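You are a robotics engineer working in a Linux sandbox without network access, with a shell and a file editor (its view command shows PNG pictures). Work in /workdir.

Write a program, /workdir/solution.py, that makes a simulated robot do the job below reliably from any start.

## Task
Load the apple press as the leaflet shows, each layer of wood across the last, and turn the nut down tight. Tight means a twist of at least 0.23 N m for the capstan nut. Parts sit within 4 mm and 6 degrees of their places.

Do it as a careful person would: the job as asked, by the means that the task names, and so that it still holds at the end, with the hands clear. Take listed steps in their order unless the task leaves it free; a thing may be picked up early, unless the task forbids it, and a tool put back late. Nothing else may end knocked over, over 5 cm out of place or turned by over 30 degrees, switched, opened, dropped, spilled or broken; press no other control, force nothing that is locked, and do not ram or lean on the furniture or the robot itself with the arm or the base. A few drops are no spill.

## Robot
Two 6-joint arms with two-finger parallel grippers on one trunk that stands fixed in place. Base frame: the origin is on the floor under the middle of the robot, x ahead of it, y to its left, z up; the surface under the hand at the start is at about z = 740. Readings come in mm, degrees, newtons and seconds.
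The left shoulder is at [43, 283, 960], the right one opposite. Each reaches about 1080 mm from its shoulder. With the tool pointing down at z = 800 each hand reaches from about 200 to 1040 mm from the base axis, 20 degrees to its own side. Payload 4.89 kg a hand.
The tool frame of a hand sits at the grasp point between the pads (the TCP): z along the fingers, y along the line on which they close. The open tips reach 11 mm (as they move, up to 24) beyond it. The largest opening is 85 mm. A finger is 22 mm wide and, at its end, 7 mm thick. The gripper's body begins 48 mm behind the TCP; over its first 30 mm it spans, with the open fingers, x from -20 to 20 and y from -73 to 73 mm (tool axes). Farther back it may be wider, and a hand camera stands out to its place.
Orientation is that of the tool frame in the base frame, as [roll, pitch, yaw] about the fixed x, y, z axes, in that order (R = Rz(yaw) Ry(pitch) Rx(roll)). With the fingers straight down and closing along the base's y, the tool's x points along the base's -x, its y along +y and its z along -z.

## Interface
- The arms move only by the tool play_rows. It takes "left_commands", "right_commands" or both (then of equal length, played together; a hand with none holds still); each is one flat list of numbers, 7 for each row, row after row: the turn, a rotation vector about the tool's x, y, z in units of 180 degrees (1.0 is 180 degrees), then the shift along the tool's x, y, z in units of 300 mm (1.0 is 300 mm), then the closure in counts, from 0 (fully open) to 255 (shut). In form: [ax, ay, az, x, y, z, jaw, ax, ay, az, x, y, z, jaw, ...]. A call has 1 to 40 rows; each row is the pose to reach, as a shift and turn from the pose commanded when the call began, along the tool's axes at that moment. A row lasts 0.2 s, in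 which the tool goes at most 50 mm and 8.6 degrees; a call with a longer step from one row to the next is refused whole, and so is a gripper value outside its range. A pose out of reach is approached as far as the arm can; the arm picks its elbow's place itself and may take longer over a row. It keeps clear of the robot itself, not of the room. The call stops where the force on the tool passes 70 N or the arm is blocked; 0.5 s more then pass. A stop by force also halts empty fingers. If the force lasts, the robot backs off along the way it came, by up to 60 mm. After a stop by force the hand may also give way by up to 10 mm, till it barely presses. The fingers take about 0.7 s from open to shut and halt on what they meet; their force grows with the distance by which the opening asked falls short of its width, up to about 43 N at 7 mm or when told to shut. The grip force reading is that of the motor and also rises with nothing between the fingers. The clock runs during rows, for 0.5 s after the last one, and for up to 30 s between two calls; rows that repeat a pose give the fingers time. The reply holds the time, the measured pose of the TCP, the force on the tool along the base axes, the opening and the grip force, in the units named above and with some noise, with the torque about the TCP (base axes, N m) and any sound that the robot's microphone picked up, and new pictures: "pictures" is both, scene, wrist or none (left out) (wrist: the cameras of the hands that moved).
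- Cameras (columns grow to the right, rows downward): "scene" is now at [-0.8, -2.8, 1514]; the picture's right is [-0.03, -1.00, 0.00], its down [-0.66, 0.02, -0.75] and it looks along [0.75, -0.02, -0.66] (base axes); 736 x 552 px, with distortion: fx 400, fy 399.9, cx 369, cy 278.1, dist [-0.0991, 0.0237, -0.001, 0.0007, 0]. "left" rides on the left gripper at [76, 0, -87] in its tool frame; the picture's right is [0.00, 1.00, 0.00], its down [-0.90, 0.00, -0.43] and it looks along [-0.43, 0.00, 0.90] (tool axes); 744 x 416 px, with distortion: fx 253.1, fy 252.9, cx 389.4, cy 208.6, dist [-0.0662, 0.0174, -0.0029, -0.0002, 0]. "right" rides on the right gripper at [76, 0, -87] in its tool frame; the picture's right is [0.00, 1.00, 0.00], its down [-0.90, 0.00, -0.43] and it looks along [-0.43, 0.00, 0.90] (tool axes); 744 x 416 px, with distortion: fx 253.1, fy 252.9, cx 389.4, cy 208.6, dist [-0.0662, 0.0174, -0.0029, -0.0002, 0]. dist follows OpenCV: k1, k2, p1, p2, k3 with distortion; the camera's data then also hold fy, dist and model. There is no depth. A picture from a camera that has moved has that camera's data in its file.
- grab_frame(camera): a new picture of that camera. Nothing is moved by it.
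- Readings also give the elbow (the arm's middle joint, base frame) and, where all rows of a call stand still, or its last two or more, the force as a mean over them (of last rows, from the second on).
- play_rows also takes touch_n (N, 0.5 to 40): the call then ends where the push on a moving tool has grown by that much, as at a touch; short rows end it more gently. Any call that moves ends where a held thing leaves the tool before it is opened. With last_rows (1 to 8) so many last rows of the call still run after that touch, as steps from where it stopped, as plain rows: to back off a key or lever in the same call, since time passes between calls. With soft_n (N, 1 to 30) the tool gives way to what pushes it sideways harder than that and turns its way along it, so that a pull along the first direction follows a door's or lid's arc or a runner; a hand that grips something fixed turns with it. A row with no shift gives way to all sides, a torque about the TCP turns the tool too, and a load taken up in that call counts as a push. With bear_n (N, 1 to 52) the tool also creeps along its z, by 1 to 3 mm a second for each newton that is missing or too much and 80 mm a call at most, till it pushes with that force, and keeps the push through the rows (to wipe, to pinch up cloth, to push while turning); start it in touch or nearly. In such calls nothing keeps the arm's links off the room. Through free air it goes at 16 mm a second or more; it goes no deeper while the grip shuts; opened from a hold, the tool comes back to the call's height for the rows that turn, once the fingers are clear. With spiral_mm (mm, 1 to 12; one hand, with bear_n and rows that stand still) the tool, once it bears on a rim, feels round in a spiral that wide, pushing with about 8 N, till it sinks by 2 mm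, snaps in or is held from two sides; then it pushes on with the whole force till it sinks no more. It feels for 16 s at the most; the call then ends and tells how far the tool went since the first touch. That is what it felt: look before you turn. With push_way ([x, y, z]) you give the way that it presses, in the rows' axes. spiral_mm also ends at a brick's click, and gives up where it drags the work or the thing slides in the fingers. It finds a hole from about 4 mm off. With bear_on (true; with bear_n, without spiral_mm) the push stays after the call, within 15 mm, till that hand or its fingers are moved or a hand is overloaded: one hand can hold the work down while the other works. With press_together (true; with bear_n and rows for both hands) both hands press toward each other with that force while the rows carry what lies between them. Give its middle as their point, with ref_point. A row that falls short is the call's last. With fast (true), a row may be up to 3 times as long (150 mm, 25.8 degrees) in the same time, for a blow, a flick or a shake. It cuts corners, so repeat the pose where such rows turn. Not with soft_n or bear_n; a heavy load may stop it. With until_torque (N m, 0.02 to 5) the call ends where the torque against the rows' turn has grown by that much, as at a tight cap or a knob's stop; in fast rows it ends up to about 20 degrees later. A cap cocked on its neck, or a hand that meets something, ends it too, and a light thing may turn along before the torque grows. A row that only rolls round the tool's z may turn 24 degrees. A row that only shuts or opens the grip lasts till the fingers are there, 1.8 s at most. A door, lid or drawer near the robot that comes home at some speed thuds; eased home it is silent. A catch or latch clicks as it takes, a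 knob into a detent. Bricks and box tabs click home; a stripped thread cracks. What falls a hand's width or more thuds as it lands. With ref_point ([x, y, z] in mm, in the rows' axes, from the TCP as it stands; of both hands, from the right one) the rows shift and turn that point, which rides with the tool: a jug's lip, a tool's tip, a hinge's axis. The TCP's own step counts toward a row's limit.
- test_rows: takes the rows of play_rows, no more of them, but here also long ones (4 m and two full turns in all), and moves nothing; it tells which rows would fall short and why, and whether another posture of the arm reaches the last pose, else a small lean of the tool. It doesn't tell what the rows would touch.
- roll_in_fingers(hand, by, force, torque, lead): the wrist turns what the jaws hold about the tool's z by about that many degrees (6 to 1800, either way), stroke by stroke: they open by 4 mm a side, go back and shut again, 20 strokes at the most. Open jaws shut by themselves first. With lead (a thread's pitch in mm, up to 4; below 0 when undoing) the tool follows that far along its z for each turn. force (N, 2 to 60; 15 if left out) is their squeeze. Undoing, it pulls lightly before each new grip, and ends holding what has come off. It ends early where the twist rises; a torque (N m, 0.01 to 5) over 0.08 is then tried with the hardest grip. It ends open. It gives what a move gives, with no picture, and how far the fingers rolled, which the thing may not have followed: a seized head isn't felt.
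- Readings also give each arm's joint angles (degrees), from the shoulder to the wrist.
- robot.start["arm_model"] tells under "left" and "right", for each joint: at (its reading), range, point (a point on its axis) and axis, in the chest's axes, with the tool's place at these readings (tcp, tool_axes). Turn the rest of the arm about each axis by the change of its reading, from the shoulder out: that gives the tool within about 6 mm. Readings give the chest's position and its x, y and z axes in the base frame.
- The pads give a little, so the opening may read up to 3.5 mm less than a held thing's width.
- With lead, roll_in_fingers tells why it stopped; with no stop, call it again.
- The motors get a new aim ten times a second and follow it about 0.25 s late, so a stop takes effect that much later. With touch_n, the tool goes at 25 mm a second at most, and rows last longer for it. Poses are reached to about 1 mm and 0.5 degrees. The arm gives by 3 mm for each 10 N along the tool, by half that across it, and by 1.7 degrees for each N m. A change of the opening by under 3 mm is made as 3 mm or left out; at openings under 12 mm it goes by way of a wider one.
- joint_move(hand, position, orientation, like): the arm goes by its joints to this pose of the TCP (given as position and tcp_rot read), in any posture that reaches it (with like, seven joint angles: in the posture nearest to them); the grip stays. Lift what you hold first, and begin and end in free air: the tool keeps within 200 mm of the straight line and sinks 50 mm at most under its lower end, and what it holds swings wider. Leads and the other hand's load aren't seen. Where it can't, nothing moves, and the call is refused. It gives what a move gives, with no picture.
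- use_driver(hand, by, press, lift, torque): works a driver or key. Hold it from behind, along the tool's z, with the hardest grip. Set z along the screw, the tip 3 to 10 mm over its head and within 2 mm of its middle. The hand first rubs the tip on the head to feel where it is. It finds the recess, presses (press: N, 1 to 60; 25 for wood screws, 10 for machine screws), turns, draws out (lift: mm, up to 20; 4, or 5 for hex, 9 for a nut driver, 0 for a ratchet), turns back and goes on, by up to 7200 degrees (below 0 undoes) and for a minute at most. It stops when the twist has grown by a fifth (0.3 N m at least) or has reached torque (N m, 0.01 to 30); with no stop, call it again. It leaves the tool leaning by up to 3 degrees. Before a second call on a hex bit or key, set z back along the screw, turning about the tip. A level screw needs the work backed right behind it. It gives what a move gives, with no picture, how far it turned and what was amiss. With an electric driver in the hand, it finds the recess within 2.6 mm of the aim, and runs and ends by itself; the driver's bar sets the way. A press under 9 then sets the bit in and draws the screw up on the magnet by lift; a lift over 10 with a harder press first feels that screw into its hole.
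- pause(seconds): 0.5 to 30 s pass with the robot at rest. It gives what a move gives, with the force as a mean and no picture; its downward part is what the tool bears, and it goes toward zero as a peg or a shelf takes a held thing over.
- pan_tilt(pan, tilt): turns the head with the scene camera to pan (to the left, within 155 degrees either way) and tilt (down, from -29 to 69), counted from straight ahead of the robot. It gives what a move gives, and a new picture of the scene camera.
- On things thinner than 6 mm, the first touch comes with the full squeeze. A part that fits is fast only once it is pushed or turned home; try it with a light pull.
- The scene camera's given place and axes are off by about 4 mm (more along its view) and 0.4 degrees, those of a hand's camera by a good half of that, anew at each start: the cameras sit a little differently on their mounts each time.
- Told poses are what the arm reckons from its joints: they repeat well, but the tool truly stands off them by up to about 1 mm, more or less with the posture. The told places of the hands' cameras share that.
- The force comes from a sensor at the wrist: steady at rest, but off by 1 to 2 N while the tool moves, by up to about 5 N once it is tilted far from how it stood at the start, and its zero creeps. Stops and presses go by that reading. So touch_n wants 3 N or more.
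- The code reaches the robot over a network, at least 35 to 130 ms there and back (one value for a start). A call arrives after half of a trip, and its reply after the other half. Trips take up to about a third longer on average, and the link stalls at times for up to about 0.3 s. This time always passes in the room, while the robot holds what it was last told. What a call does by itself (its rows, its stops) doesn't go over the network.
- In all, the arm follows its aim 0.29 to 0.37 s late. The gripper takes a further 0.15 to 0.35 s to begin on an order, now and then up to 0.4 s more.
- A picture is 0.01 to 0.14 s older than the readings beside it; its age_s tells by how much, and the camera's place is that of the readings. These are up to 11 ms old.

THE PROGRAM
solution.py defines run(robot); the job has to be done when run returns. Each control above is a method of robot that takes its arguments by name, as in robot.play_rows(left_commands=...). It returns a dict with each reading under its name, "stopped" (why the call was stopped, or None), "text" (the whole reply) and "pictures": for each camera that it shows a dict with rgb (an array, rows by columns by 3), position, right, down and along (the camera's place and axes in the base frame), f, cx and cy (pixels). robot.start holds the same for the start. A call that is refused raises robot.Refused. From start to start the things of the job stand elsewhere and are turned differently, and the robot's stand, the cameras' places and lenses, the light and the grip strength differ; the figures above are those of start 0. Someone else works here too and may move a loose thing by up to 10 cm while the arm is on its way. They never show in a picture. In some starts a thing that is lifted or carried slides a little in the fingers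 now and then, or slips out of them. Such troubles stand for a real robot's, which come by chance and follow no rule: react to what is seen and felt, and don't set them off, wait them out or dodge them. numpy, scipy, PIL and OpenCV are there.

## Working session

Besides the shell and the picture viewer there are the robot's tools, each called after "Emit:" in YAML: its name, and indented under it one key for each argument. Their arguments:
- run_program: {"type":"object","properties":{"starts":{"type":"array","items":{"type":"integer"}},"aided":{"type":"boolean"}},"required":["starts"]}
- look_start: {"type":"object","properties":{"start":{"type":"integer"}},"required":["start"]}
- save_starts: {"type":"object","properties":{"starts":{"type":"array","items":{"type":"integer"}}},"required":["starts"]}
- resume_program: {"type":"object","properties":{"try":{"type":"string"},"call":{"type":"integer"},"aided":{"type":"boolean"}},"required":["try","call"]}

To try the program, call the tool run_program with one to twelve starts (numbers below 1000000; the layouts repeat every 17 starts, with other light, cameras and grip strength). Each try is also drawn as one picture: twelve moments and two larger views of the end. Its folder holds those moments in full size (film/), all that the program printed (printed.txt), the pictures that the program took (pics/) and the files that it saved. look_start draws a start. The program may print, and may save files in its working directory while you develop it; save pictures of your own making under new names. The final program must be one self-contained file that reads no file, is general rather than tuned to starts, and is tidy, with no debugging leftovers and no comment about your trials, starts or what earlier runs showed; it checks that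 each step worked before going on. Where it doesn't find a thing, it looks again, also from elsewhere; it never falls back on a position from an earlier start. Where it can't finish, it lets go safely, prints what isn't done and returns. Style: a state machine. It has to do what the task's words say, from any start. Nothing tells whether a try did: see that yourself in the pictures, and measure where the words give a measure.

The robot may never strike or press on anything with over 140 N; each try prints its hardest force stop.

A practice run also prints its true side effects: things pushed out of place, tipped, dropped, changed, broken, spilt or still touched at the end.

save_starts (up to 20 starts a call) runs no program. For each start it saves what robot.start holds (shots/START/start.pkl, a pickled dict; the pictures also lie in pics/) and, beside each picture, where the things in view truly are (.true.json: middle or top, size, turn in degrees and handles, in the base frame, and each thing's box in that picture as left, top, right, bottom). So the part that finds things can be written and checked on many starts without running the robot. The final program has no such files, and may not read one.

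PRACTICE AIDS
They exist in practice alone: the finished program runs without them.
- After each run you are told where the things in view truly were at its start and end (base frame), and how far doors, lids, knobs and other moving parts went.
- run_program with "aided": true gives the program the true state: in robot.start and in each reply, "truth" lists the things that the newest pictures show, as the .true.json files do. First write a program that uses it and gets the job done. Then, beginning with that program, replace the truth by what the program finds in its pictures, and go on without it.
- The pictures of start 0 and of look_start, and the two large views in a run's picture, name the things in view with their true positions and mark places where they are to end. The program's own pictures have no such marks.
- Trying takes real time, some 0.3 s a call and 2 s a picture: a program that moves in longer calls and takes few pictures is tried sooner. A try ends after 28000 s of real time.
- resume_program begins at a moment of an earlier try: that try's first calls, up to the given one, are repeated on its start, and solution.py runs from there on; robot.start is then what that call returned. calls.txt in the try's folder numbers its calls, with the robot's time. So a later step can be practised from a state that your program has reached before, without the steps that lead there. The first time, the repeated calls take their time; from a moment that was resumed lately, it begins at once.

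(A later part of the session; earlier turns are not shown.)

```bash
cd /workdir && md5sum solution.py w/solution_v12_clean.py runs/042_start131/solution.py && python3 - <<'E'
import numpy as np
# pan x y yaw | cage | bag | bag | board x y yaw x2 | block x y yaw x2 | beam x y yaw | washer | nut
D={115:"834 -29 -95 834 -29 833 -29 835 -30 866 -33 -95 801 -27 86 833 -60 -95 837 0 -95 833 -29 -94 834 -30 834 -29",
116:"770 27 -84 770 27 770 27 769 25 802 30 -85 737 25 96 767 57 -84 772 -4 95 770 27 -84 770 26 770 27",
117:"837 -22 -86 836 -21 837 -22 838 -22 804 -24 94 870 -20 -85 834 9 -85 839 -51 93 837 -21 94 836 -22 837 -22",
118:"809 -79 -95 810 -80 808 -78 810 -81 842 -82 -94 777 -75 85 806 -109 -95 811 -50 84 809 -80 85 809 -80 809 -79",
119:"729 -40 -94 728 -40 728 -41 728 -39 761 -41 -93 696 -38 86 727 -69 -94 730 -10 -93 728 -40 -93 728 -40 729 -40",
120:"813 -37 86 815 -37 815 -35 815 -36 846 -40 -95 782 -33 85 817 -7 -95 812 -67 86 815 -38 -94 814 -36 813 -37",
121:"773 -162 -93 773 -161 772 -161 773 -164 804 -164 -93 741 -161 87 771 -191 -93 774 -132 -93 773 -163 -92 772 -162 773 -162",
122:"781 -94 179 782 -93 781 -93 780 -96 782 -61 -1 780 -126 179 752 -95 0 812 -94 0 782 -95 179 780 -94 781 -94",
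123:"602 -36 -82 602 -36 603 -35 604 -37 634 -31 -83 570 -40 98 598 -7 -82 607 -66 -83 602 -36 -83 603 -37 602 -36",
124:"756 -65 94 756 -66 756 -66 757 -67 788 -63 -86 724 -68 94 758 -96 -87 754 -35 -87 755 -65 94 756 -66 756 -65",
125:"855 -30 -94 855 -30 854 -28 855 -32 823 -28 86 887 -33 -95 857 -1 -94 852 -60 -94 855 -30 -94 855 -30 855 -30",
126:"717 -68 -89 718 -68 718 -69 719 -70 685 -69 91 750 -68 -89 716 -39 -89 718 -99 -89 717 -68 -88 717 -68 717 -68",
127:"780 -80 -90 781 -81 780 -80 780 -83 812 -80 -89 748 -80 90 780 -52 -90 779 -112 90 780 -81 -90 781 -81 780 -80",
128:"692 -133 -12 691 -133 693 -133 692 -136 698 -102 -12 684 -165 168 720 -140 168 662 -128 -12 691 -134 -12 692 -133 692 -133",
129:"740 30 90 740 30 742 28 740 30 772 30 -90 709 30 90 740 -1 -90 741 59 -90 741 30 -90 740 30 740 30",
130:"651 -75 85 653 -75 652 -76 653 -77 683 -78 -95 619 -71 85 649 -104 -95 654 -45 -95 651 -76 -94 651 -75 651 -75",
131:"791 -64 -92 791 -64 790 -64 790 -66 823 -65 -92 759 -63 88 789 -94 88 792 -35 89 791 -65 -92 790 -64 791 -64"}
W=[];A=[]
for k,s in D.items():
    v=list(map(float,s.split())); c=np.array(v[:2]); y=v[2]; u=np.array([np.cos(np.radians(y)),np.sin(np.radians(y))]); n=np.array([-u[1],u[0]])
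    e=[np.linalg.norm(v[i:i+2]-c) for i in (3,5,7,21,24,26)]
    e+=[min(np.linalg.norm(v[i:i+2]-c-s*d) for s in (1,-1)) for i,d in ((9,32*n),(12,32*n),(15,30*u),(18,30*u))]
    W.append(max(e)); A.append(max(abs((v[i]-y+90)%180-90) for i in (11,14,17,20,23)))
print('worst mm',np.round(W,1),'worst deg',max(A))
E
cat runs/04[012]_*/printed.txt | grep ':' | sed 's/stopped in row [0-9]* ([a-z]* hand): //; s/; the commanded.*//' | sort | uniq -c; echo runs with slips: $(grep -l "left the tool" runs/04[012]_*/printed.txt | wc -l); cat runs/04[012]_*/printed.txt | grep -o 'at 0\.[0-9]*' | sort | sed -n '1p;$p'; grep -nE "open\(|pickle|truth|import os|import sys" solution.py
```

```text
3077d11107b367adbbd36ff200f7d0d7  solution.py
3077d11107b367adbbd36ff200f7d0d7  w/solution_v12_clean.py
3077d11107b367adbbd36ff200f7d0d7  runs/042_start131/solution.py
worst mm [2.  2.2 1.4 2.2 1.4 2.8 2.  2.2 2.2 2.2 2.2 2.8 3.  3.  2.8 2.8 2.2] worst deg 1.0
      1 carry: the half-moon board has slid too far in the fingers
      7 carry: the held thing left the tool
      1 grasp: the fingers met something on the way to the half-moon board
      2 grasp: the half-moon board is not between the fingers
      3 grasp: the held thing left the tool
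      1 lower: the block does not go down
      1 lower: the half-moon board has slid too far in the fingers
      1 release: the fingers are caught
runs with slips: 7
at 0.46
at 0.57
```

View /workdir/runs/042_start131/film.png

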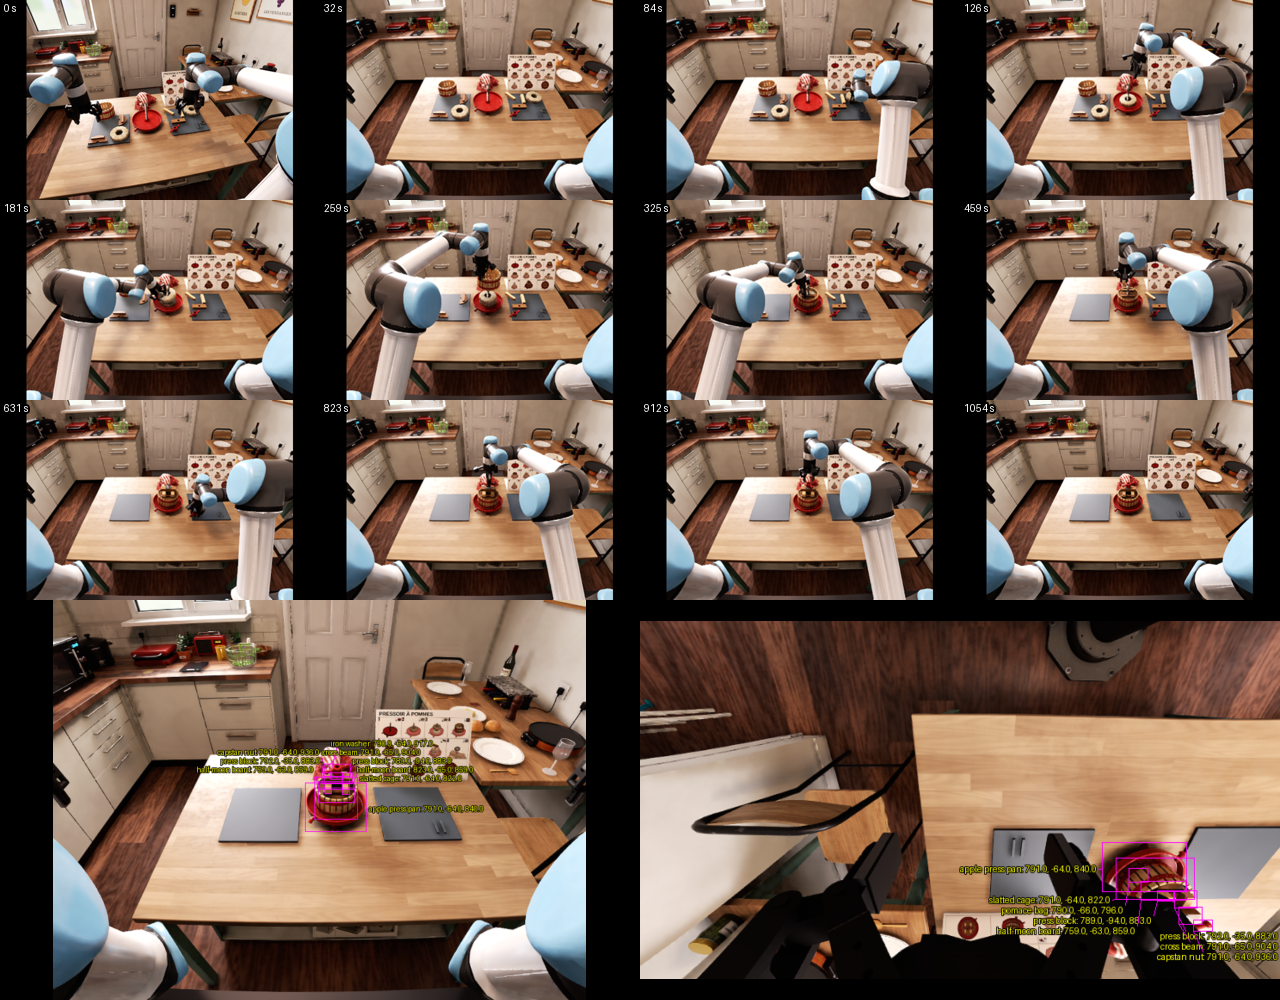

